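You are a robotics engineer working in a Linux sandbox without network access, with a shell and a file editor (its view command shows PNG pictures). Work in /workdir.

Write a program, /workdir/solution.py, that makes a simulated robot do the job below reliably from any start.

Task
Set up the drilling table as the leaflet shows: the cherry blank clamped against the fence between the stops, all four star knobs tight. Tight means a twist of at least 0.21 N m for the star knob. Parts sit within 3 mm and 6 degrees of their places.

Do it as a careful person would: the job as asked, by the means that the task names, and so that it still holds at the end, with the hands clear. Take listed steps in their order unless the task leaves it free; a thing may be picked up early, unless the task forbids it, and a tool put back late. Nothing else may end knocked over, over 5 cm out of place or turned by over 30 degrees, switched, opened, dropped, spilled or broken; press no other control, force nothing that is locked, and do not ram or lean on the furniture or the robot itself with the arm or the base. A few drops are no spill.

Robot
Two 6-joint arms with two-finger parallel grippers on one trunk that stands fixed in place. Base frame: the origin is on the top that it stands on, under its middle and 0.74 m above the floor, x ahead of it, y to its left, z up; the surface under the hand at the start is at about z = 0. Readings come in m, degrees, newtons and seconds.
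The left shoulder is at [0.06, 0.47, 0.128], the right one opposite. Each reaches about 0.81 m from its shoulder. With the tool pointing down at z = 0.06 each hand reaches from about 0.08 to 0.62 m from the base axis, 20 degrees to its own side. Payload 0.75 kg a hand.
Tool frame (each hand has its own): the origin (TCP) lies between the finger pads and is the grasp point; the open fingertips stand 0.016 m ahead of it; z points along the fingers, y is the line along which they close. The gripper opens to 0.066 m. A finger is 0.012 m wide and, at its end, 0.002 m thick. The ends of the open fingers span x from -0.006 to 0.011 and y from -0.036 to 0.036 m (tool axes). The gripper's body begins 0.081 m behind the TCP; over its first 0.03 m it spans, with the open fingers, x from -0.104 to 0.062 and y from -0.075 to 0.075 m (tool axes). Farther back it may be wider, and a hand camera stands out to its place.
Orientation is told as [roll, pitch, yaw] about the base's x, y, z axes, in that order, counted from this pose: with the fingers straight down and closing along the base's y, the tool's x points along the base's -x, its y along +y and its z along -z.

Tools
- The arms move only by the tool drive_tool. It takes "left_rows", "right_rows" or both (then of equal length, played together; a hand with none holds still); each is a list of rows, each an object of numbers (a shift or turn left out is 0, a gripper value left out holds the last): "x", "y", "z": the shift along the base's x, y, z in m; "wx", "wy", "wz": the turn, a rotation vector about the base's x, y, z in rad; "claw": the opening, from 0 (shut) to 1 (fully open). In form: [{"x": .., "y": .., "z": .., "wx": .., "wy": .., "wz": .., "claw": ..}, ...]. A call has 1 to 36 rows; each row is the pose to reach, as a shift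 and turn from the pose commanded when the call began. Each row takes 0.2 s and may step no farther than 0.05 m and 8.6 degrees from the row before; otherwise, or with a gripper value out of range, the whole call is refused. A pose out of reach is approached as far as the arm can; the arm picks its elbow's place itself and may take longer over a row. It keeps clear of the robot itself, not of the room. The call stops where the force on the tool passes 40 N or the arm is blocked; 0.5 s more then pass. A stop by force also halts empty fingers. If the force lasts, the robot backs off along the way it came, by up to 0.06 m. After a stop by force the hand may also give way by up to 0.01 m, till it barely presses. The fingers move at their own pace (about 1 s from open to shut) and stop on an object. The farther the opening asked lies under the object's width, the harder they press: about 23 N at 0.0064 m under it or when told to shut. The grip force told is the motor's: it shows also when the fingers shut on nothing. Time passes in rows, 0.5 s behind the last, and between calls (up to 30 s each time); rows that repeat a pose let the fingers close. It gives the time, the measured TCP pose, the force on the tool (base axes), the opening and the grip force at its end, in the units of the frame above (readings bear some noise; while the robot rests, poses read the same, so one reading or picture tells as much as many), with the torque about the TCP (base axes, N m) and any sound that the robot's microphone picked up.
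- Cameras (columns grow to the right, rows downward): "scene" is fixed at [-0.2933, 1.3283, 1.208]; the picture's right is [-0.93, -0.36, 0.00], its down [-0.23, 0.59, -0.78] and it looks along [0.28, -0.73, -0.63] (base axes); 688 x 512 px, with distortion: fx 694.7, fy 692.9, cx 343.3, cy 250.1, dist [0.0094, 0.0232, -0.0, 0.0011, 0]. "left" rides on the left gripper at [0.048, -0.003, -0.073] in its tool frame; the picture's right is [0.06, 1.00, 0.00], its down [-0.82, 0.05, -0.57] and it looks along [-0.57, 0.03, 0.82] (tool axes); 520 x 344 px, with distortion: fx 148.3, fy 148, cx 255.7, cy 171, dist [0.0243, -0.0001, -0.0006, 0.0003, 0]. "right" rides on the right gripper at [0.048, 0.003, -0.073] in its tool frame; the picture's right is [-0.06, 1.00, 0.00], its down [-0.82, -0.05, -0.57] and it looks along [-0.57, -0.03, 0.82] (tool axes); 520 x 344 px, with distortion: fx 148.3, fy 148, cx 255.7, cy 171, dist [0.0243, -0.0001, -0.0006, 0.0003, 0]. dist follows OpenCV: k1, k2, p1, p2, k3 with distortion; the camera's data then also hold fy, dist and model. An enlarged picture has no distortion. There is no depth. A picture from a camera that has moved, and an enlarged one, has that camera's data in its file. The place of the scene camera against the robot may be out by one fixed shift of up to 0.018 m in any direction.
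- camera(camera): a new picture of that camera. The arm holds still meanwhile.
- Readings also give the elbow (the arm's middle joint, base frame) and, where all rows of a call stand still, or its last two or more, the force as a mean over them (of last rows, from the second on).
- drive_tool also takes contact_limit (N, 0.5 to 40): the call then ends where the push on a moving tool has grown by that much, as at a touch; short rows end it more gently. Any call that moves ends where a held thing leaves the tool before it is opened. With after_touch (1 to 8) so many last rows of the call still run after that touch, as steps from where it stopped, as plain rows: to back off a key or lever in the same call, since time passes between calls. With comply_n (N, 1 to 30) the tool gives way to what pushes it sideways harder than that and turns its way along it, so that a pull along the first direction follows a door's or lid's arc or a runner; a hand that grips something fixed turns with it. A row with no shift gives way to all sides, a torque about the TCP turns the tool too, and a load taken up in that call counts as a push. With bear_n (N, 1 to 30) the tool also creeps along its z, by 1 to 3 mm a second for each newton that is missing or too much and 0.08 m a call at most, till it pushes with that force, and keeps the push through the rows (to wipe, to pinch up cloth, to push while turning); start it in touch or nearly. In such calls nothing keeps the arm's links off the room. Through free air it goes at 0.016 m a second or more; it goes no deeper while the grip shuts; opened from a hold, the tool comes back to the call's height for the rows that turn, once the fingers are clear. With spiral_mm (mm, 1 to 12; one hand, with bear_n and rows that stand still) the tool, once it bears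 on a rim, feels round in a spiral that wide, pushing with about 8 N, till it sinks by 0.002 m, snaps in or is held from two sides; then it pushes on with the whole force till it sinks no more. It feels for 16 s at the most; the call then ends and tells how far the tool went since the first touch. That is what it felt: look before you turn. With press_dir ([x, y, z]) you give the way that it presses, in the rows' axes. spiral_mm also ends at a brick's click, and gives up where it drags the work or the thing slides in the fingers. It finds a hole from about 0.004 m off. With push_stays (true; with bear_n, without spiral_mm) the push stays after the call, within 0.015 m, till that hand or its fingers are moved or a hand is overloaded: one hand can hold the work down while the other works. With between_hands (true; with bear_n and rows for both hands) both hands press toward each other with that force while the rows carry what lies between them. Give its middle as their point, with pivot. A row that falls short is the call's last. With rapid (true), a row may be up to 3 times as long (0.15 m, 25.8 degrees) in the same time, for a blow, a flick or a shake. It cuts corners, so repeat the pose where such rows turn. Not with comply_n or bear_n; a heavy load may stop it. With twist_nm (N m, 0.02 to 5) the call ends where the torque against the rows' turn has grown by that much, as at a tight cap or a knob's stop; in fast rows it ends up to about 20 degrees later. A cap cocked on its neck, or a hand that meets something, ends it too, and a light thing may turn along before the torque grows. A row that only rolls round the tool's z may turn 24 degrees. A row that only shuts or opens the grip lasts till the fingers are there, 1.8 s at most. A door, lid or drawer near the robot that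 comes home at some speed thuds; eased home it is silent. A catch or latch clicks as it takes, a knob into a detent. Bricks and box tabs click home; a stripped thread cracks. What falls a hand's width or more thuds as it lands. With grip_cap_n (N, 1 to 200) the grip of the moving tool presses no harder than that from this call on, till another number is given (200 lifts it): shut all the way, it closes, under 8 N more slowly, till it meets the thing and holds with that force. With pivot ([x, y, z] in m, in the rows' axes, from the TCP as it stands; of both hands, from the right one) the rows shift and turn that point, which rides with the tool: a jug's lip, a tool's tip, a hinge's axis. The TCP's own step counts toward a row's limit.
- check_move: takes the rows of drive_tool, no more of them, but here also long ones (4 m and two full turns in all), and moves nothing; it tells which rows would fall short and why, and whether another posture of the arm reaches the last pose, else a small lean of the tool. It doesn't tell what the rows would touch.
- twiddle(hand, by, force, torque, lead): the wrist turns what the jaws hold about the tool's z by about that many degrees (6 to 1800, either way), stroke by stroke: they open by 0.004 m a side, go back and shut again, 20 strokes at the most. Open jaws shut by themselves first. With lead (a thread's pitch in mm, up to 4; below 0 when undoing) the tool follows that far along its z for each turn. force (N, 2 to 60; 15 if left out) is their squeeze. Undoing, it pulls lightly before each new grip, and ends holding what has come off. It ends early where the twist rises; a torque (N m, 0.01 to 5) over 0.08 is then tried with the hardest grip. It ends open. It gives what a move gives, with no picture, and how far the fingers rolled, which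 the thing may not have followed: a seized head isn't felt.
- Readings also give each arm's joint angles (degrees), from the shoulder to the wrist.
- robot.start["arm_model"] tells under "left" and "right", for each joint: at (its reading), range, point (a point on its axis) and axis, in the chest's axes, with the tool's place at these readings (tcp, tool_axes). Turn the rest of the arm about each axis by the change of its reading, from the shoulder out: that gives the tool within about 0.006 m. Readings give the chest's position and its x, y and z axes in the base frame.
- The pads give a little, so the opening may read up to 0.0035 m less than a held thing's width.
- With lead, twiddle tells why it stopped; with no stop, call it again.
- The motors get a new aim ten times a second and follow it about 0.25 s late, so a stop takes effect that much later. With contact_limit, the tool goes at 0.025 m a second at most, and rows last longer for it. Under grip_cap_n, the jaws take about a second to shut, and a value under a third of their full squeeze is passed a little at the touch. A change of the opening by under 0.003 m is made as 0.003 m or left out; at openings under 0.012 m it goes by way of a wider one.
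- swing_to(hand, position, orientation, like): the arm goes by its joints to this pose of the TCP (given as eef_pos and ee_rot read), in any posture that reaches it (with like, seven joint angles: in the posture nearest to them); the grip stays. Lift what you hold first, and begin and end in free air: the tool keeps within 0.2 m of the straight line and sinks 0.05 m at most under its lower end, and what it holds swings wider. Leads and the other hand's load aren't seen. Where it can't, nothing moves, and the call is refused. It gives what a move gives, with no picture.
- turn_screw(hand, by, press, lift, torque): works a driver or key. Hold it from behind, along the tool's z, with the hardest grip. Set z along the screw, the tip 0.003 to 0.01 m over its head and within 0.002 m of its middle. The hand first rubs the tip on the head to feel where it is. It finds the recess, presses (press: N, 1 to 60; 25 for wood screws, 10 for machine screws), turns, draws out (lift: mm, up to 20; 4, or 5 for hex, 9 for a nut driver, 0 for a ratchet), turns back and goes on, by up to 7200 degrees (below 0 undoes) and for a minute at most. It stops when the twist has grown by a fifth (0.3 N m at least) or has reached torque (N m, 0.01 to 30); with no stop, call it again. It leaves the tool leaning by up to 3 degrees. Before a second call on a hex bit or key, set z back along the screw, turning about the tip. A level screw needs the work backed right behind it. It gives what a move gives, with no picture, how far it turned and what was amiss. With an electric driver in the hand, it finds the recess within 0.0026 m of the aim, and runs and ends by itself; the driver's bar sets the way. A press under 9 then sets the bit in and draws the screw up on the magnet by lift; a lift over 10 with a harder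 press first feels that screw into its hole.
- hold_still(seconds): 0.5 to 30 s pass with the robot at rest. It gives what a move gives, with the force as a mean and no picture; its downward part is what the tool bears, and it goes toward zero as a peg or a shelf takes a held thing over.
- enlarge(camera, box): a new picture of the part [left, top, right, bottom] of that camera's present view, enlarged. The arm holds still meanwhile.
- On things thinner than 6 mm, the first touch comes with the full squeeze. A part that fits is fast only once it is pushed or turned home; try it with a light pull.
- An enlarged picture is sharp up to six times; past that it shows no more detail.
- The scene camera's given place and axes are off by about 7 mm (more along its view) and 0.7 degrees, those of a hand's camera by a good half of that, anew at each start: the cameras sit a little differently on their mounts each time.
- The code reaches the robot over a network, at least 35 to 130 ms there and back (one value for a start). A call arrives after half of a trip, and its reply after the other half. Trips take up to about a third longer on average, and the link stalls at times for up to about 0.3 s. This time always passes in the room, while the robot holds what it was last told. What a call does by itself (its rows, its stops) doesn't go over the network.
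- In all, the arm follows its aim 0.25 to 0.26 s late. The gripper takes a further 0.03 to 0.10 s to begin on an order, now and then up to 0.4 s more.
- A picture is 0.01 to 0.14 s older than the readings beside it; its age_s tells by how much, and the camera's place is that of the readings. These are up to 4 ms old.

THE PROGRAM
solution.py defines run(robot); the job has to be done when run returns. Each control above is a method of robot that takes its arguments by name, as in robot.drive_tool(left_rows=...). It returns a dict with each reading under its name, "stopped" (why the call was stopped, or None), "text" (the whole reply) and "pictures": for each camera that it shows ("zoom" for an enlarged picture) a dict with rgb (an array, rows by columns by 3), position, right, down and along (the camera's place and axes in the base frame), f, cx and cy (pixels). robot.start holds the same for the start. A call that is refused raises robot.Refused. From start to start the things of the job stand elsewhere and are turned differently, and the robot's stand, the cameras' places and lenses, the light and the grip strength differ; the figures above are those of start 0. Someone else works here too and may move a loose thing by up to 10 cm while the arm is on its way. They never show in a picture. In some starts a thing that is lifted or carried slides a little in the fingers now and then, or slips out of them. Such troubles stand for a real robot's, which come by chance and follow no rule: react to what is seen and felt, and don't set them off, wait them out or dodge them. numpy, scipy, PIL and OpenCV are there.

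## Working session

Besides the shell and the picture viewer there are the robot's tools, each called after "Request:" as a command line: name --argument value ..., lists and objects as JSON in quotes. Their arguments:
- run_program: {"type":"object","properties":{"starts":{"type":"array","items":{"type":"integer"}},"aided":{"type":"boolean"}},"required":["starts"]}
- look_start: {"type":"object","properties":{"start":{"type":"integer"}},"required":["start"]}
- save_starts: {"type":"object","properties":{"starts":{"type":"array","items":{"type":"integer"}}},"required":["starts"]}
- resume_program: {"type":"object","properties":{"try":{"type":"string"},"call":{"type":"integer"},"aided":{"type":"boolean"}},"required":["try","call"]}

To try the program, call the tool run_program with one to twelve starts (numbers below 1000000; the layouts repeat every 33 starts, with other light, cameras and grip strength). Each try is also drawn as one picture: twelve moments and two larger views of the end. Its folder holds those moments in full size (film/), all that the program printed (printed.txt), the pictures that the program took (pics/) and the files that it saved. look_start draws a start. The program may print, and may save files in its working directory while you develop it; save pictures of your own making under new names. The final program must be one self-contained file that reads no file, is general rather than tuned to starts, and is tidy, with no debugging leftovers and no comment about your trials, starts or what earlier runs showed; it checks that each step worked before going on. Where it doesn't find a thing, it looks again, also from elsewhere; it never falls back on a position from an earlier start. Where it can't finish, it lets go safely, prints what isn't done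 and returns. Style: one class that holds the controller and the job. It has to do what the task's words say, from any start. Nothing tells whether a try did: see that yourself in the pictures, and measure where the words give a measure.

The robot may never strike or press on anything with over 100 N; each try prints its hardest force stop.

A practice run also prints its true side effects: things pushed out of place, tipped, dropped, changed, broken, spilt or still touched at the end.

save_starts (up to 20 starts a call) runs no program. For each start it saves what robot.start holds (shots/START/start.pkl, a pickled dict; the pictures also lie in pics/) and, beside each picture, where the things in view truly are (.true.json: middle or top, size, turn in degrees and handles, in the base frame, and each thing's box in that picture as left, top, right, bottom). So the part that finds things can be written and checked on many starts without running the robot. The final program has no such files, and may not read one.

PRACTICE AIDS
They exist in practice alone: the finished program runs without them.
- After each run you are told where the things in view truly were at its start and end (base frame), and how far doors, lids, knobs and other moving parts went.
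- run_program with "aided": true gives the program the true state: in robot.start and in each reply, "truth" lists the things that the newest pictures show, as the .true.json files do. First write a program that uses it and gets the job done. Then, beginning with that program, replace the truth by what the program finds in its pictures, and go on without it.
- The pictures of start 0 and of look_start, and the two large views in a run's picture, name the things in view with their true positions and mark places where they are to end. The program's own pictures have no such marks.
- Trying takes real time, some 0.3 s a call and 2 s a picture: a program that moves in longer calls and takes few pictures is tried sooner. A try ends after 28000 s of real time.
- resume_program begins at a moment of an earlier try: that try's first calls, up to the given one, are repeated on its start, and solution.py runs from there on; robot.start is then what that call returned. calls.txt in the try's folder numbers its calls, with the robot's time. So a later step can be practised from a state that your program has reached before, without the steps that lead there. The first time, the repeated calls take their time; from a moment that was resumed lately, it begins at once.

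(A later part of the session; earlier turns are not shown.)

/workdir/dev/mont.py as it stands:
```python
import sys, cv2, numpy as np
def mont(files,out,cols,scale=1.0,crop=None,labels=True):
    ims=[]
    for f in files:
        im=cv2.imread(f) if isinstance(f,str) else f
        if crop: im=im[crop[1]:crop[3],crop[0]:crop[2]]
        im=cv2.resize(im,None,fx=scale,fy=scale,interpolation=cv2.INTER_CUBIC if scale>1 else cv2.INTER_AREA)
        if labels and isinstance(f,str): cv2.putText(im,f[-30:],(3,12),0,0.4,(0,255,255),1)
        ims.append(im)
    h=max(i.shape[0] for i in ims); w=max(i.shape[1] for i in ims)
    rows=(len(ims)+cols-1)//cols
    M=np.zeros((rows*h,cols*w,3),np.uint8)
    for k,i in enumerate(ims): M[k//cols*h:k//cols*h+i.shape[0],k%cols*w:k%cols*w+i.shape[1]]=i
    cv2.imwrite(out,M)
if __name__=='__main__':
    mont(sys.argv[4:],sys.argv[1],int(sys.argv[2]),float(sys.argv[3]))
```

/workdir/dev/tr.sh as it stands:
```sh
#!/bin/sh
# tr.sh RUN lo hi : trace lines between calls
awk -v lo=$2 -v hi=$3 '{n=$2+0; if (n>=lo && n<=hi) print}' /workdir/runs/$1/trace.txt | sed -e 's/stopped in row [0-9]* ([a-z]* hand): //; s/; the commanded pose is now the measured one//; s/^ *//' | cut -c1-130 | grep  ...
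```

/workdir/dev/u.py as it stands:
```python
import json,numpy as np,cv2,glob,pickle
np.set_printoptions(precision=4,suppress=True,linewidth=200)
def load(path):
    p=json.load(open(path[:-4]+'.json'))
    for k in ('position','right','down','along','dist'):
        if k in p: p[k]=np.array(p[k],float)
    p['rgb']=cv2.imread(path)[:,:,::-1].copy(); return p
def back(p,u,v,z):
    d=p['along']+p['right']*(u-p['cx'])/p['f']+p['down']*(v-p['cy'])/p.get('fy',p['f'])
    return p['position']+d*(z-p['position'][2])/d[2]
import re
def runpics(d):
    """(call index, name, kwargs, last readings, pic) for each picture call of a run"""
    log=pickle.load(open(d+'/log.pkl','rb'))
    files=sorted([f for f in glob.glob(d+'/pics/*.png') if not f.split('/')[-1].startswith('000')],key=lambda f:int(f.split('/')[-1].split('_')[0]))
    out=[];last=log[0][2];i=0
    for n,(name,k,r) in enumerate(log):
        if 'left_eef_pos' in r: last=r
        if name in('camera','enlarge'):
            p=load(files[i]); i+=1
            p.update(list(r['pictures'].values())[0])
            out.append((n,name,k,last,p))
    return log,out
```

Request:
run_program --starts '[17]' --aided true

```text
start 17: the program ran to its end; ended at 13 s after 194 calls; force stops 0; side effects: none; picture: runs/029_start17/film.png
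truly, at the start (base frame, m): drilling table middle [0.395, 0.06, 0.044], turned -90.0 degrees; backer insert middle [0.23, 0.519, 0.009], turned -35.0 degrees; maple fence middle [0.195, 0.06, 0.029], turned -88.0 degrees; cherry rail blank middle [0.281, 0.324, 0.01], turned 15.0 degrees; stop block middle [0.502, 0.335, 0.029], turned 133.0 degrees; walnut riser middle [0.421, -0.181, 0.015], turned -109.0 degrees; hold-down arm middle [0.108, -0.188, 0.008], turned -100.0 degrees; stop block middle [0.354, 0.514, 0.029], turned -164.0 degrees; walnut riser middle [0.32, -0.18, 0.022], turned -90.0 degrees; hold-down arm middle [0.41, -0.309, 0.008], turned 89.0 degrees; star knob middle [0.191, -0.3, 0.011], turned -84.0 degrees; star knob middle [0.12, -0.355, 0.011], turned 65.0 degrees; star knob middle [0.254, -0.227, 0.011], turned -67.0 degrees; star knob middle [0.229, -0.355, 0.011], turned -11.0 degrees; drilling table leaflet middle [0.69, 0.063, 0.133], turned -82.0 degrees
truly, at the end (base frame, m): drilling table middle [0.395, 0.06, 0.044], turned -90.0 degrees; backer insert middle [0.23, 0.519, 0.009], turned -35.0 degrees; maple fence middle [0.195, 0.06, 0.029], turned -88.0 degrees; cherry rail blank middle [0.281, 0.324, 0.01], turned 15.0 degrees; stop block middle [0.502, 0.335, 0.029], turned 133.0 degrees; walnut riser middle [0.421, -0.181, 0.015], turned -109.0 degrees; hold-down arm middle [0.108, -0.188, 0.008], turned -100.0 degrees; stop block middle [0.354, 0.514, 0.029], turned -164.0 degrees; walnut riser middle [0.32, -0.18, 0.022], turned -90.0 degrees; hold-down arm middle [0.41, -0.309, 0.008], turned 89.0 degrees; star knob middle [0.191, -0.3, 0.011], turned -84.0 degrees; star knob middle [0.12, -0.355, 0.011], turned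 65.0 degrees; star knob middle [0.254, -0.227, 0.011], turned -67.0 degrees; star knob middle [0.229, -0.355, 0.011], turned -11.0 degrees; drilling table leaflet middle [0.69, 0.063, 0.133], turned -82.0 degrees
0.066  31 0.022  | 135 121 117 113 | 150 134 126 124 | 160 145 137 137
0.066  31 0.040  | 134 124 125 128 | 147 134 134 138 | 159 141 144 147
0.066  31 0.060  | 124 126 128 130 | 138 135 137 140 | 151 144 148 147
0.066  31 0.080  | 121 126 128 130 | 135 136 139 140 | 146 144 148 147
0.066  31 0.100  | 120 124 121 120 | 132 135 130 126 | 140 142 139 101
0.066   0 0.022  | 137 124 117 114 | 147 133 127 124 | 162 148 137 133
0.066  60 0.022  | 139 122 117 118 | 137 123 115 114 | 149 138 127 126
0.066  90 0.022  | 134 120 116 117 | 149 132 127 126 | 162 150 140 137
0.04  31 0.022  | 140 128 123 118 | 150 135 127 126 | 159 145 137 136
0.04  31 0.040  | 139 128 130 132 | 148 134 134 138 | 156 140 138 143
0.04  31 0.060  | 130 130 132 135 | 139 135 137 140 | 148 142 143 142
0.04  31 0.080  | 127 130 133 135 | 135 136 139 140 | 143 140 143 142
0.04  31 0.100  | 124 128 125 124 | 132 135 131  90 | 137 137 132  90
0.04   0 0.022  | 139 125 118 116 | 147 133 125 121 | 157 144 132 128
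0.04  60 0.022  | 142 125 120 120 | 135 123 115 114 | 143 132 121 122
0.04  90 0.022  | 137 123 119 120 | 148 134 127 124 | 158 147 135 134
cpu 0 calls 195
```

```bash
cd /workdir && dev/tr.sh 026_start33 555 668 "follow|drilling table 0\.[6-9]" | cut -c1-110 | head -70; dev/tr.sh 026_start33 912 921 | cut -c1-110
```

```text
m 556 stop block 0.82 309 -0.0 -0.0 0.1 -0.2 -0.0 -0.0
check_grip 555-556 True -164.7 -0.4 2.1 -0.0 -0.2 -90.1
lower 559-560 True level 0.0 miss 0.9 -1.3 -0.4 -0.3 -0.1 -0.1
m 562 stop block 0.87 309 0.0 0.0 -0.1 0.2 -0.1 0.0
check_grip 561-562 True -164.3 -1.3 -0.3 -0.4 -0.2 -90.1
sink 559-562 True
claw 563-563 39.0 -> 39.5 0.0 N
let_go 563-564 None
examine 565-566 True stop block 0.93 -164.1 -0.7 -0.3 -0.1 0.3 -90.1
plan 567-566 stop block cost 12.8 right at [233.0, 64.0, 64.0] slant 24 via None
park 567-567 None
travel 567-568 True r z95.4 err -0.4 -0.2 -2.9 -0.3 -0.1 -0.3 F [1, 2, -2]
examine 569-570 True stop block 0.81 -165.8 1.8 -0.2 0.2 0.2 -90.3
claw 573-573 0.0 -> 29.5 25.8 N
m 576 stop block 0.69 306 0.5 0.2 -0.9 0.0 -0.0 -0.0
check_grip 575-576 True -166.2 0.0 34.5 -0.1 0.2 89.5
pick 567-576 True
travel 577-577 True r z147.5 err -0.9 1.9 2.5 0.1 -0.1 -0.1 F [-10, -12, -6]
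m 579 stop block 0.69 304 0.1 -0.3 0.3 0.0 0.0 0.0
check_grip 578-579 True 66.4 -135.1 86.7 0.1 0.1 -0.0
m 582 drilling table 0.57 92 0.2 -0.2 -0.3 0.0 0.0 -0.1
m 582 drilling table 0.56 94 0.1 -0.2 -0.3 -0.1 -0.1 -0.2
m 582 stop block 0.69 306 0.0 0.0 0.0 -0.0 0.0 -0.0
check_grip 581-582 True 70.2 -135.7 78.5 -0.1 0.1 0.1
approach 577-583 ..
lower 584-587 True level 40.0 miss 0.9 0.2 42.3 0.5 -0.2 -0.1
m 589 drilling table 0.56 88 0.1 -0.2 -0.6 0.0 0.0 -0.0
m 589 drilling table 0.58 94 0.1 -0.0 -0.7 0.1 -0.1 -0.1
m 589 stop block 0.68 315 -0.3 0.0 -0.1 0.3 4.9 -0.2
check_grip 588-589 True 67.3 -136.3 72.8 0.1 4.6 0.1
lower 592-595 True level 40.0 miss 0.2 0.7 35.2 0.0 0.1 0.0
m 597 drilling table 0.59 88 -0.2 -0.5 -0.2 0.1 -0.0 0.1
m 597 stop block 0.68 320 -0.7 -0.0 -0.1 0.1 6.1 0.0
check_grip 596-597 True 65.8 -134.6 65.7 0.2 6.2 0.5
lower 600-601 False level 40.0 miss 2.4 1.9 43.4 0.5 -0.5 0.3
feel 602-602 None
lower 603-603 True level 40.0 miss -1.1 1.3 36.6 0.1 0.2 -0.0
m 605 drilling table 0.46 46 0.2 -0.0 0.3 0.0 -0.0 -0.0
m 605 drilling table 0.47 46 0.2 0.4 0.4 0.3 0.0 -0.1
m 605 stop block 0.66 325 -0.2 -0.0 -0.1 -0.1 4.4 -0.0
check_grip 604-605 True 65.8 -135.6 67.0 0.2 4.6 0.2
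lower 608-609 False level 40.0 miss 1.8 0.2 44.1 0.3 -0.5 0.1
feel 610-610 None
lower 611-611 True level 40.0 miss -2.0 1.9 38.8 0.4 0.2 0.1
m 613 drilling table 0.51 25 0.0 -0.1 -0.0 0.0 -0.0 0.0
m 613 drilling table 0.53 24 -0.0 -0.1 -0.0 0.2 -0.1 0.2
m 613 stop block 0.70 325 0.0 0.0 -0.2 -0.0 3.1 -0.2
check_grip 612-613 True 66.4 -133.5 69.0 0.3 3.3 0.4
lower 614-618 False level 0.0 miss -4.2 3.9 12.1 0.5 -0.0 0.4
feel 619-619 None
lower 620-621 False level 0.0 miss -1.7 0.3 10.0 0.2 -0.0 0.1
m 623 stop block 0.71 331 0.5 -0.1 -1.5 -0.5 1.8 -0.0
check_grip 622-623 True 63.3 -134.8 40.7 0.5 1.9 0.7
lower 629-630 False level 0.0 miss -4.3 5.3 12.0 0.3 -0.1 0.8
feel 631-631 None
lower 632-633 False level 0.0 miss -2.8 1.0 8.6 0.3 0.1 0.3
m 635 drilling table 0.46 91 -0.0 0.3 0.2 -0.1 0.1 -0.2
m 635 drilling table 0.47 94 0.2 0.6 0.2 -0.2 0.5 -0.5
m 635 stop block 0.70 334 0.8 -0.1 -1.8 -0.7 1.8 0.1
check_grip 634-635 True 63.3 -134.8 39.4 0.9 1.8 0.8
lower 641-642 False level 0.0 miss -6.9 5.8 11.5 0.3 0.3 0.9
feel 643-643 None
lower 644-646 False level 0.0 miss -3.3 1.9 2.9 0.3 0.1 0.4
m 648 drilling table 0.53 81 -0.0 0.6 0.3 -0.2 0.2 -0.3
m 648 drilling table 0.56 81 0.0 2.8 0.1 0.6 0.7 -1.4
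m 648 stop block 0.75 296 0.8 -0.1 -2.6 -0.3 0.8 -0.4
check_grip 647-648 True 65.5 -135.1 34.1 0.2 1.0 1.0
lower 654-655 False level 0.0 miss -3.4 -0.2 4.7 -0.1 0.3 0.1
feel 656-656 None
lower 657-658 False level 0.0 miss -1.4 0.4 3.9 0.1 -0.1 0.1
plan 913-912 hold-down arm cost 10.0 right at [70.0, -142.0, 17.0] slant 1 via [221.0, -47.0, 0.0]
travel 913-913 True r z51.3 err -0.8 -0.5 -0.2 -0.2 -0.0 0.1 F [0, -1, -1]
examine 914-915 True hold-down arm 0.90 -324.5 -232.8 -0.7 1.1 -0.2 104.3
follow 916-916 True r z39.8 err -0.6 0.3 -1.0 -0.2 0.1 -0.3 F [0, 2, -2]
follow 917-917 True r z19.8 err 0.3 0.5 -0.4 -0.1 -0.1 -0.0 F [0, 2, -2]
claw 918-918 0.0 -> 0.0 17.0 N
claw 919-919 36.0 -> 36.0 0.0 N
follow 920-920 True r z53.8 err 0.3 0.9 1.5 0.2 0.1 -0.0 F [1, 7, -1]
pick 913-920 False
deliver 913-920 False
plan 921-920 hold-down arm cost 10.6 right at [69.0, -141.0, 20.0] slant 1 via [246.0, 0.0, 0.0]
travel 921-922 True r z53.8 err -1.1 1.0 -0.4 -0.1 0.1 -0.0 F [0, 7, 0]
pick 921-962 False
deliver 921-962 False
install 913-1017 INSTALLED hold-down arm -45.0 69.8 47.7 -0.6 -0.4 0.2
```

```bash
cd /workdir && python3 dev/replay.py 026_start33 578 606 table,stop
```

```text
hi
```

View /workdir/v/m1.png

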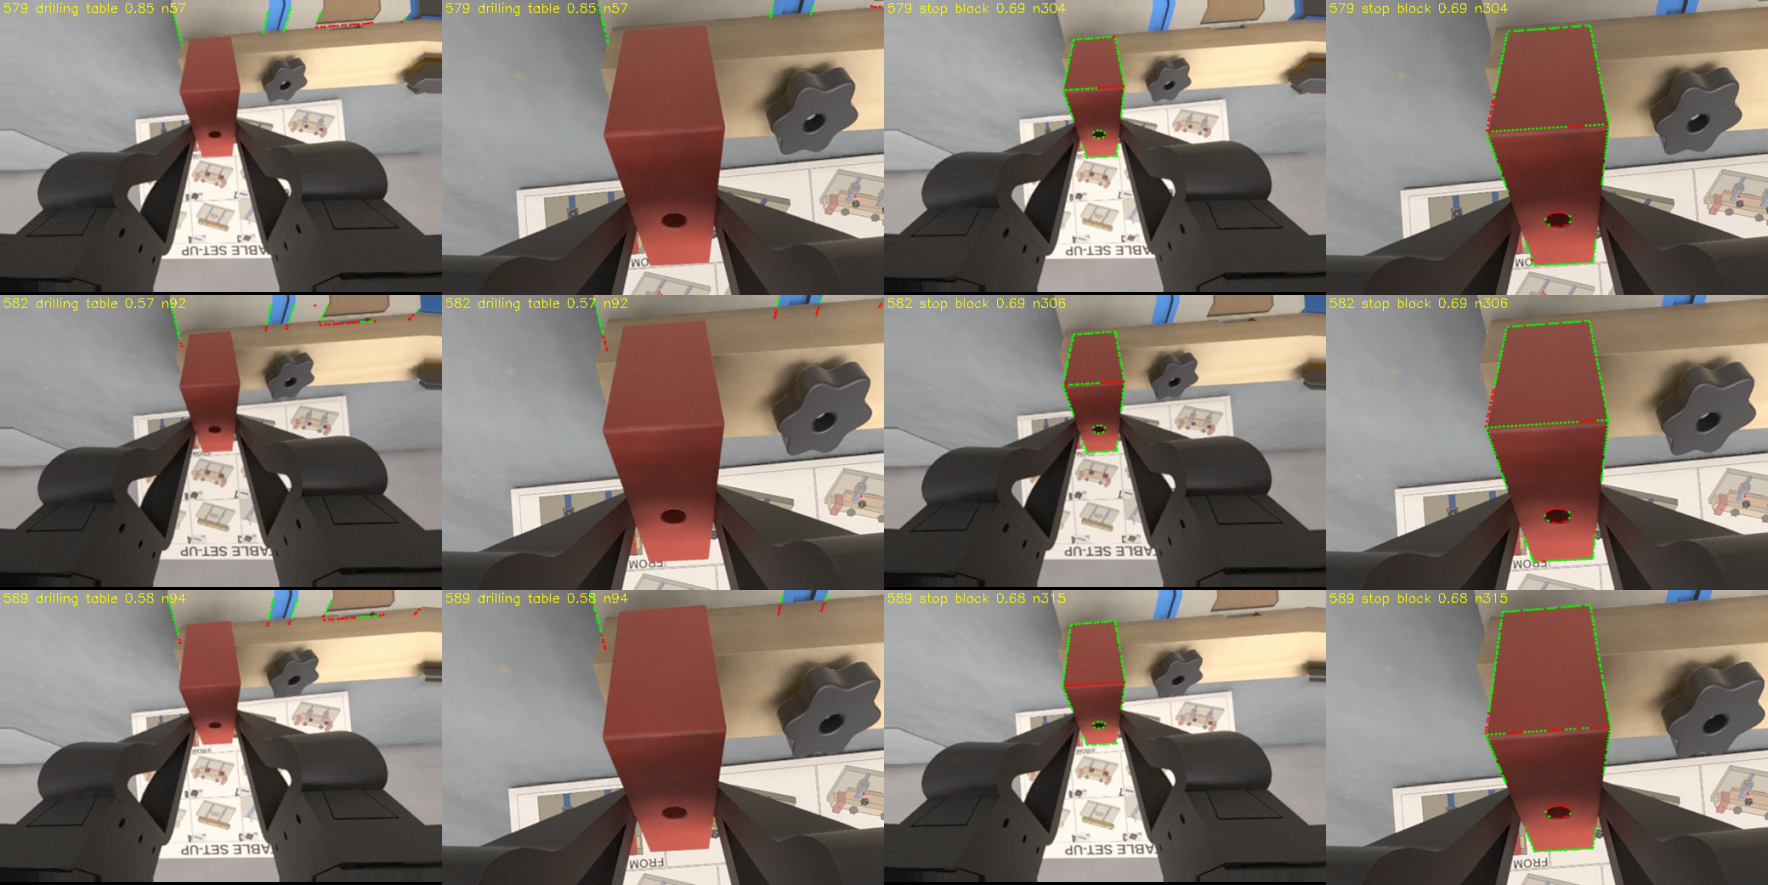

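```bash
cd /workdir && for d in runs/026_*; do echo "$(basename $d) $(grep -a 'examine.*maple fence' $d/trace.txt | tail -2 | awk '{printf "f%s %s %s %s | ",$6,$7,$8,$12}') $(grep -a 'INSTALLED stop' $d/trace.txt | awk '{printf "s %s %s | ",$6,$7}') feels: $(grep -a -E 'feel |INSTALLED' $d/trace.txt | awk '/feel/{n++} /INSTALLED/{if(n)printf "%s%d:%d ",substr($5,1,3),NR-n-m,n; m+=n; n=0}')"; done
```

```text
026_start10 f0.77 70.6 -0.3 179.8 | f0.85 70.6 -0.8 0.0 |  s 71.4 -136.2 | s 70.5 134.6 |  feels: kno3:1 ris9:1 kno12:1 kno13:2 
026_start11 f0.85 69.5 1.0 -179.8 | f0.76 69.6 0.0 0.4 |  s 71.3 -135.5 | s 68.6 136.2 |  feels: kno3:1 kno12:1 
026_start12 f0.75 70.3 -0.4 180.0 | f0.78 70.3 -0.6 -0.0 |  s 71.1 -136.1 | s 70.4 134.4 |  feels: fen2:4 kno12:1 
026_start14 f0.83 70.9 -0.2 -179.9 | f0.78 70.6 -0.2 -0.0 |  s 72.0 -135.8 | s 70.7 134.6 |  feels: kno3:1 kno4:1 kno12:1 kno13:1 
026_start15 f0.84 70.3 0.3 -179.9 | f0.79 70.0 0.0 0.1 |  s 71.2 -135.7 | s 70.2 134.8 |  feels: kno13:1 
026_start2 f0.83 70.6 -0.1 -180.0 | f0.90 70.5 -0.1 0.0 |  s 71.8 -135.9 | s 70.7 135.2 |  feels: kno12:1 
026_start3 f0.87 70.2 -1.0 0.1 | f0.68 70.2 -0.4 0.3 |  s 72.1 -136.2 | s 69.3 135.7 |  feels: kno3:1 kno4:1 kno13:1 
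026_start33 f0.81 70.5 -0.8 -179.9 | f0.73 70.5 -0.6 0.1 |  s 71.8 -136.8 | s 70.4 135.0 |  feels: kno3:1 blo5:6 arm10:1 kno12:7 
026_start4 f0.90 70.4 -0.8 0.1 | f0.87 70.4 -0.6 0.1 |  s 71.3 -136.3 | s 69.7 135.4 |  feels: kno4:2 kno13:2 
026_start6   feels: 
026_start7 f0.80 70.5 1.2 -0.0 | f0.85 70.6 0.7 0.1 |  s 70.1 -134.9 | s 70.3 136.6 |  feels: kno3:1 kno4:1 kno12:1 
026_start8 f0.88 71.0 -1.0 -0.1 | f0.81 70.9 -0.2 -0.1 |  s 72.0 -136.0 | s 70.7 135.2 |  feels: fen2:1 kno3:1 ris8:1 kno12:1 kno13:2 
```

```bash
cd /workdir && ls && wc -l src/* && cat mk.sh && cat src/00_head.py src/10_models.py
```

```text
__pycache__
dev
mk.sh
pics
runs
shots
solution.py
src
start0
v
  116 src/00_head.py
  189 src/10_models.py
  230 src/20_vision.py
  107 src/25_spot.py
  171 src/30_arm.py
  339 src/40_job.py
  219 src/50_pick.py
  151 src/60_knob.py
 1522 total
#!/bin/sh
cd /workdir
if [ -n "$2" ]; then python3 dev/resume.py $2 $3; S=dev/state.py; fi
if [ -n "$1" ]; then cat src/*.py dev/harness.py dev/trace.py $S dev/$1.py > solution.py; else cat src/*.py > solution.py; fi; python3 -m py_compile solution.py
"""Sets up the drilling table: insert, fence, knobs, stops, blank, risers, hold-down arms, knobs.

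Every part is found, and every fit is aimed, by matching the edges of a small model of it to
the pictures of the hand cameras. The table serves as the target on which the arms calibrate
themselves. Poses are 4 x 4 matrices; lengths are in metres, except in the models' drawings.
"""
import cv2
import numpy as np
from scipy.linalg import block_diag
from scipy.ndimage import gaussian_filter1d
from scipy.spatial import ConvexHull
from scipy.spatial.transform import Rotation

X, Y, Z = np.eye(3)
DEG = np.pi / 180
MM = 1e-3
DOWN = np.diag([-1.0, 1.0, -1.0, 1.0])      # the tool with its fingers straight down


class Record:
    """A bundle of named values."""

    def __init__(self, **values):
        vars(self).update(values)


# ---------------------------------------------------------------- poses

def shift(x=0.0, y=0.0, z=0.0):
    pose = np.eye(4)
    pose[:3, 3] = x, y, z
    return pose


def turn(axis, angle, about=(0.0, 0.0, 0.0)):
    pose = np.eye(4)
    pose[:3, :3] = cv2.Rodrigues(np.asarray(axis, float) * angle)[0]
    pose[:3, 3] = about - pose[:3, :3] @ about
    return pose


def flat(x, y, yaw=0.0, z=0.0):
    return shift(x, y, z) @ turn(Z, yaw)


def tool_pose(place, yaw, tilt=0.0):
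    """The tool with its camera facing along yaw and its fingers tilted that way."""
    return shift(*place) @ turn(Z, yaw) @ turn(Y, -tilt) @ DOWN


def inverse(pose):
    back = np.eye(4)
    back[:3, :3] = pose[:3, :3].T
    back[:3, 3] = -pose[:3, :3].T @ pose[:3, 3]
    return back


def carry(pose, points):
    return np.asarray(points) @ pose[:3, :3].T + pose[:3, 3]


def from_vector(vector):
    """The pose of a shift and a rotation vector."""
    return shift(*vector[:3]) @ turn(vector[3:], 1.0)


def to_vector(pose):
    return gap(np.eye(4), pose)


def gap(start, goal):
    """Shift and rotation vector, in base axes, that lead from one pose to another."""
    return np.concatenate([goal[:3, 3] - start[:3, 3], cv2.Rodrigues(goal[:3, :3] @ start[:3, :3].T)[0].ravel()])


def moved(pose, step):
    """The pose after a shift and a turn about its own origin, both in base axes."""
    result = turn(step[3:], 1.0) @ pose
    result[:3, 3] = pose[:3, 3] + step[:3]
    return result


def line(start, goal, stride):
    """Poses along the straight way from one pose to another, without the first."""
    step = gap(start, goal)
    count = int(max(norm(step[:3]) / stride, norm(step[3:]) / (6 * DEG))) + 1
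    return [moved(start, share * step) for share in np.linspace(0, 1, count + 1)[1:]]


def raised(pose, height):
    return shift(z=height) @ pose


def heading(pose):
    return np.arctan2(pose[1, 0] - pose[0, 1], pose[0, 0] + pose[1, 1])


def lean(pose):
    return np.arccos(np.clip(pose[2, 2], -1, 1))


def wrap(angle, period=2 * np.pi):
    return (angle + period / 2) % period - period / 2


def unit(vectors):
    return vectors / np.maximum(np.linalg.norm(vectors, axis=-1, keepdims=True), 1e-12)


def norm(vector):
    return float(np.linalg.norm(vector))


def doubt_of(shifts, turns):
    """The covariance of a pose from its spread in millimetres and in degrees."""
    return np.diag(np.square(np.r_[np.broadcast_to(shifts, 3) * MM, np.broadcast_to(turns, 3) * DEG]))


# ---------------------------------------------------------------- models, drawn in millimetres

EDGE_STEP = 1.0 * MM
# Red, green, blue, and how far the brightness may be off (as a logarithm).
BENCH, BLACK, HOLE, MASK = (112, 112, 112, 0.45), (28, 28, 28, 0.4), (14, 10, 8, 0.3), (20, 20, 20, 9.0)
BEIGE, POCKET, BLUE = (200, 192, 165, 0.1), (110, 105, 90, 1.0), (35, 90, 175, 0.7)
MAPLE, CHERRY, WALNUT = (235, 195, 140, 0.1), (190, 126, 86, 0.15), (122, 85, 68, 0.15)
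FIBRE, RED, GREY = (145, 106, 72, 0.15), (190, 55, 42, 0.15), (70, 70, 72, 0.6)
STEEL, BRASS, PAPER = (140, 140, 140, 0.8), (95, 75, 30, 0.7), (225, 218, 212, 0.3)

TOP, TRACK, REAR, FRONT, PIN = 30, 70, 70, -45, 135.5     # table top, tracks, studs, fence pins
REAR_TIP, FRONT_TIP = 88.2, 78.4                          # tips of the studs


def solid(corners, colour):
    corners = np.asarray(corners, float) * MM
    middle = (corners.min(0) + corners.max(0)) / 2
    return Record(planes=np.unique(ConvexHull(corners).equations.round(9), axis=0), corners=corners,
                  middle=middle, radius=np.linalg.norm(corners - middle, axis=1).max(), colour=colour)


def both(half, middle=0.0):
    return middle - half, middle + half


def box(xs, ys, zs, colour):
    return solid([(x, y, z) for x in xs for y in ys for z in zs], colour)


def circle(x, y, z, radius, count=24):
    angles = np.arange(count) * 2 * np.pi / count
    return np.c_[x + radius * np.cos(angles), y + radius * np.sin(angles), np.full(count, z)]


def rod(x, y, radius, zs, colour):
    return solid(np.vstack([circle(x, y, z, radius, 12) for z in zs]), colour)


def loop(corners):
    corners = np.asarray(corners, float)
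    return list(zip(corners, np.roll(corners, -1, 0)))


def mirrored(half):
    return list(half) + [(-a, b) for a, b in half[::-1]]


def extruded(profile, axis, ends):
    """The edges of a profile that is drawn out along an axis."""
    first, last = (np.insert(np.asarray(profile, float), axis, end, 1) for end in ends)
    return loop(first) + loop(last) + list(zip(first, last))


def make_model(solids, lines=(), rods=(), holes=(), mass=0.0, **traits):
    """Convex solids and points along their edges; rods and the mouths of holes stand upright."""
    lines, solids = list(lines), list(solids)
    for x, y, radius, low, high in rods:
        solids.append(solid(np.vstack([circle(x, y, low, radius, 12), circle(x, y, high - 1.2, radius, 12),
                                       circle(x, y, high, radius - 0.9, 12)]), STEEL))
    for x, y, z, radius in holes:
        solids.append(rod(x, y, radius, (z - 1, z + 0.02), HOLE))
        lines += loop(circle(x, y, z, radius))
    points, tangents = [np.empty((0, 3))], [np.empty((0, 3))]
    for start, end in np.array(lines, float) * MM:
        count = max(1, round(norm(end - start) / EDGE_STEP))
        points.append(start + ((np.arange(count) + 0.5) / count)[:, None] * (end - start))
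        tangents.append(np.tile(unit(end - start), (count, 1)))
    corners = np.vstack([piece.corners for piece in solids])
    middle = (corners.min(0) + corners.max(0)) / 2
    return Record(solids=solids, points=np.vstack(points), tangents=np.vstack(tangents), rods=np.array(rods) * MM,
                  corners=corners, middle=middle, radius=np.linalg.norm(corners - middle, axis=1).max(), mass=mass, **traits)


def table_model():
    xs, pocket, recess, inner, floor = both(110), both(28.7, 20), both(14.2, 20), TRACK - 10.5, TOP - 18
    half = [(28.7, 28.7), (14.2, 28.7), (14.2, 46.1)]
    cross = [(20 + x, y) for x, y in mirrored(half) + [(-x, -y) for x, y in mirrored(half)]]
    solids = [box(xs, both(170), (0, floor), POCKET), box((xs[0], pocket[0]), both(inner), (0, TOP), BEIGE),
              box((pocket[1], xs[1]), both(inner), (0, TOP), BEIGE)]
    lines = loop([(x, y, TOP) for x, y in mirrored([(109.8, -170), (109.8, 170)])])
    lines += loop([(x, y, TOP) for x, y in cross]) + loop([(x, y, floor) for x, y in cross])
    rods = []
    for side in (-1, 1):
        y, notch = side * TRACK, (side * 28.7, side * 46.1)
        solids += [box(xs, (side * (TRACK + 10.5), side * 170), (0, TOP), BEIGE),
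                   box(pocket, (notch[1], side * inner), (0, TOP), BEIGE),
                   box((pocket[0], recess[0]), notch, (0, TOP), BEIGE), box((recess[1], pocket[1]), notch, (0, TOP), BEIGE),
                   box(xs, both(10.5, y), (0, TOP - 5.7), BEIGE), box(xs, both(10.5, y), (TOP - 5.7, TOP - 5.5), BLUE)]
        for edge in (-1, 1):
            solids.append(box(xs, (y + edge * 5, y + edge * 10.5), (TOP - 5.5, TOP), BLUE))
            lines.append([(x, y + edge * 10.5, TOP) for x in xs])
        for x, tip in ((REAR, REAR_TIP), (FRONT, FRONT_TIP)):
            rods.append((x, y, 3.9, TOP - 5.5, tip))
            lines += loop(circle(x, y, tip, 3.0, 16))
    return make_model(solids, lines, rods, name="drilling table", symmetry=1, colour=BLUE, top=TOP,
                      patches=[(xs, both(10.5, side * TRACK)) for side in (-1, 1)])


def block_model(name, half_x, half_y, height, colour, **traits):
    return make_model([box(both(half_x), both(half_y), (0, height), colour)],
                      extruded(mirrored([(half_x, -half_y), (half_x, half_y)]), 2, (0, height)),
                      name=name, colour=colour, top=height, patches=[(both(half_x), both(half_y))], **traits)


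def fence_model():
    xs = both(20)
    solids = [box(xs, both(165), (10, 45), MAPLE)] + [box(xs, (side * 15, side * 165), (0, 10), MAPLE) for side in (-1, 1)]
    return make_model(solids, extruded(mirrored([(15, 10), (15, 0), (165, 0), (165, 45)]), 0, xs),
                      rods=[(0, y, 3.9, 45, 57) for y in both(PIN)], holes=[(0, y, 45, 4.8) for y in both(TRACK)],
                      name="maple fence", symmetry=2, colour=MAPLE, top=45, patches=[(xs, both(165))],
                      grips=[(90, 40, 0, 22)], mass=0.4)


def stop_model():
    ys = both(15)
    solids = [box(both(38), ys, (45, 58), RED)] + [box((side * 20.8, side * 38), ys, (0, 45), RED) for side in (-1, 1)]
    return make_model(solids, extruded(mirrored([(20.8, 45), (20.8, 0), (38, 0), (38, 58)]), 1, ys),
                      holes=[(0, 0, 58, 4.8)], name="stop block", symmetry=2, colour=RED, top=58,
                      patches=[(both(38), ys)], grips=[(0, 30, 0, 48)])


def riser_model():
    xs = both(20)
    solids = [box(xs, both(19), (5, 24), WALNUT), box(xs, both(4.55), (0, 5), WALNUT)]
    solids += [box(xs, (side * 11.4, side * 19), (24, 30), WALNUT) for side in (-1, 1)]
    profile = mirrored([(4.55, 0), (4.55, 5), (19, 5), (19, 30), (11.4, 30), (11.4, 24)])
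    return make_model(solids, extruded(profile, 0, xs), holes=[(0, 0, 24, 4.65)], name="walnut riser", symmetry=2,
                      colour=WALNUT, top=30, patches=[(xs, both(19))], grips=[(0, 38, 0, 11), (90, 40, 0, 11)])


def clamp_model():
    body, nose = [(-20, 0), (50.3, 0), (50.3, 16), (-20, 16)], [(50.3, 0), (74, 0), (74, 6.3), (50.3, 15.8)]
    solids = [solid([(x, y, z) for x, z in profile for y in both(half)], BLUE) for profile, half in ((body, 11), (nose, 10.3))]
    return make_model(solids, extruded(body, 1, both(11)) + extruded(nose, 1, both(10.3)), holes=[(0, 0, 16, 5.0)],
                      name="hold-down arm", symmetry=1, colour=BLUE, top=16, patches=[((-20, 74), both(11))],
                      grips=[(0, 22, 33, 4), (180, 22, 33, 4)])


def knob_model():
    star = circle(0, 0, 0, 1, 36)[:, :2] * np.tile([19, 17.8, 15.35, 14.35, 15.35, 17.8], 6)[:, None]
    lobes = [solid([(x, y, z) for x, y in [(0, 0), *np.roll(star, 3 - 6 * lobe, 0)[:7]] for z in (9.2, 21.2)], GREY)
             for lobe in range(6)]
    lines = loop([(x, y, 21.2) for x, y in star]) + loop([(x, y, 9.2) for x, y in star])
    return make_model(lobes + [rod(0, 0, 10.3, (0, 9.2), BRASS)], lines, holes=[(0, 0, 21.2, 4.8)], name="star knob",
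                      symmetry=6, colour=GREY, top=21.2, grips=[(30, 32, 0, 6)])


def leaflet_model():
    profile = [(0, 0), (193, 0), (147, 265)]
    return make_model([solid([(x, y, z) for x, z in profile for y in both(210)], PAPER)],
                      loop([(0, -210, 0), (0, 210, 0), (147, 210, 265), (147, -210, 265)]), name="leaflet")


def stand_model():
    """The robot's mast and the pedestals of its arms."""
    solids = [rod(0, 0, 52, (0, 35), MASK), rod(0, 0, 34, (35, 100), MASK), rod(0, 0, 22, (100, 500), MASK)]
    for y in both(470):
        solids += [rod(60, y, 105, (0, 8), BENCH), rod(60, y, 62, (0, 140), MASK)]
    return make_model(solids)


def finger_model(opening, margin=0.0):
    """Both fingers in the tool's frame; with a margin, as a mask that also covers their roots."""
    solids, lines = [], []
    for side in (-1, 1):
        def place(x, y, z):
            return np.array([x, side * (opening / MM / 2 + y), z])
        near, near_out, far = place(7.7, 0, 16.1), place(7.7, 2.1, 16.1), place(-2.2, 0, 16.1)
        back, shoulder = place(-26.3, 6.6, -52), place(18.1, 24.9, -36)
        corners = [near, near_out, far, place(-2.2, 2.1, 16.1), back, place(-26.3, 24.9, -52), shoulder, place(18.1, 5, -36)]
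        if margin:
            root = [place(x, y, z) for x, z in ((18, -31), (28, -42), (28, -60), (-27, -52), (0, -80), (-27, -80)) for y in (4, 36)]
            solids += [solid([corner + way * margin for corner in piece for way in (X, -X, Y, -Y, Z)], MASK)
                       for piece in (corners, root)]
        else:
            solids.append(solid(corners, BLACK))
            lines += [(near, far), (far, far + 0.7 * (back - far)), (near_out, near_out + 0.6 * (shoulder - near_out))]
    return make_model(solids, lines)


# A grip is the fingers' heading, the width between them, and their tips' x and z on the part.
TABLE, FENCE, STOP, RISER = table_model(), fence_model(), stop_model(), riser_model()
CLAMP, KNOB = clamp_model(), knob_model()
INSERT = block_model("backer insert", 27.9, 27.9, 17.8, FIBRE, symmetry=4, grips=[(0, 56, 0, 5)])
BLANK = block_model("cherry blank", 27.4, 119.5, 19, CHERRY, symmetry=2, grips=[(90, 55, 0, 5)], mass=0.14)
RACK, LEAFLET, STAND = block_model("rack", 70, 28, 11.5, FIBRE, symmetry=2), leaflet_model(), stand_model()
KIT = ((FENCE, 1), (BLANK, 1), (RACK, 1), (STOP, 2), (CLAMP, 2), (INSERT, 1), (RISER, 2), (KNOB, 4))
```

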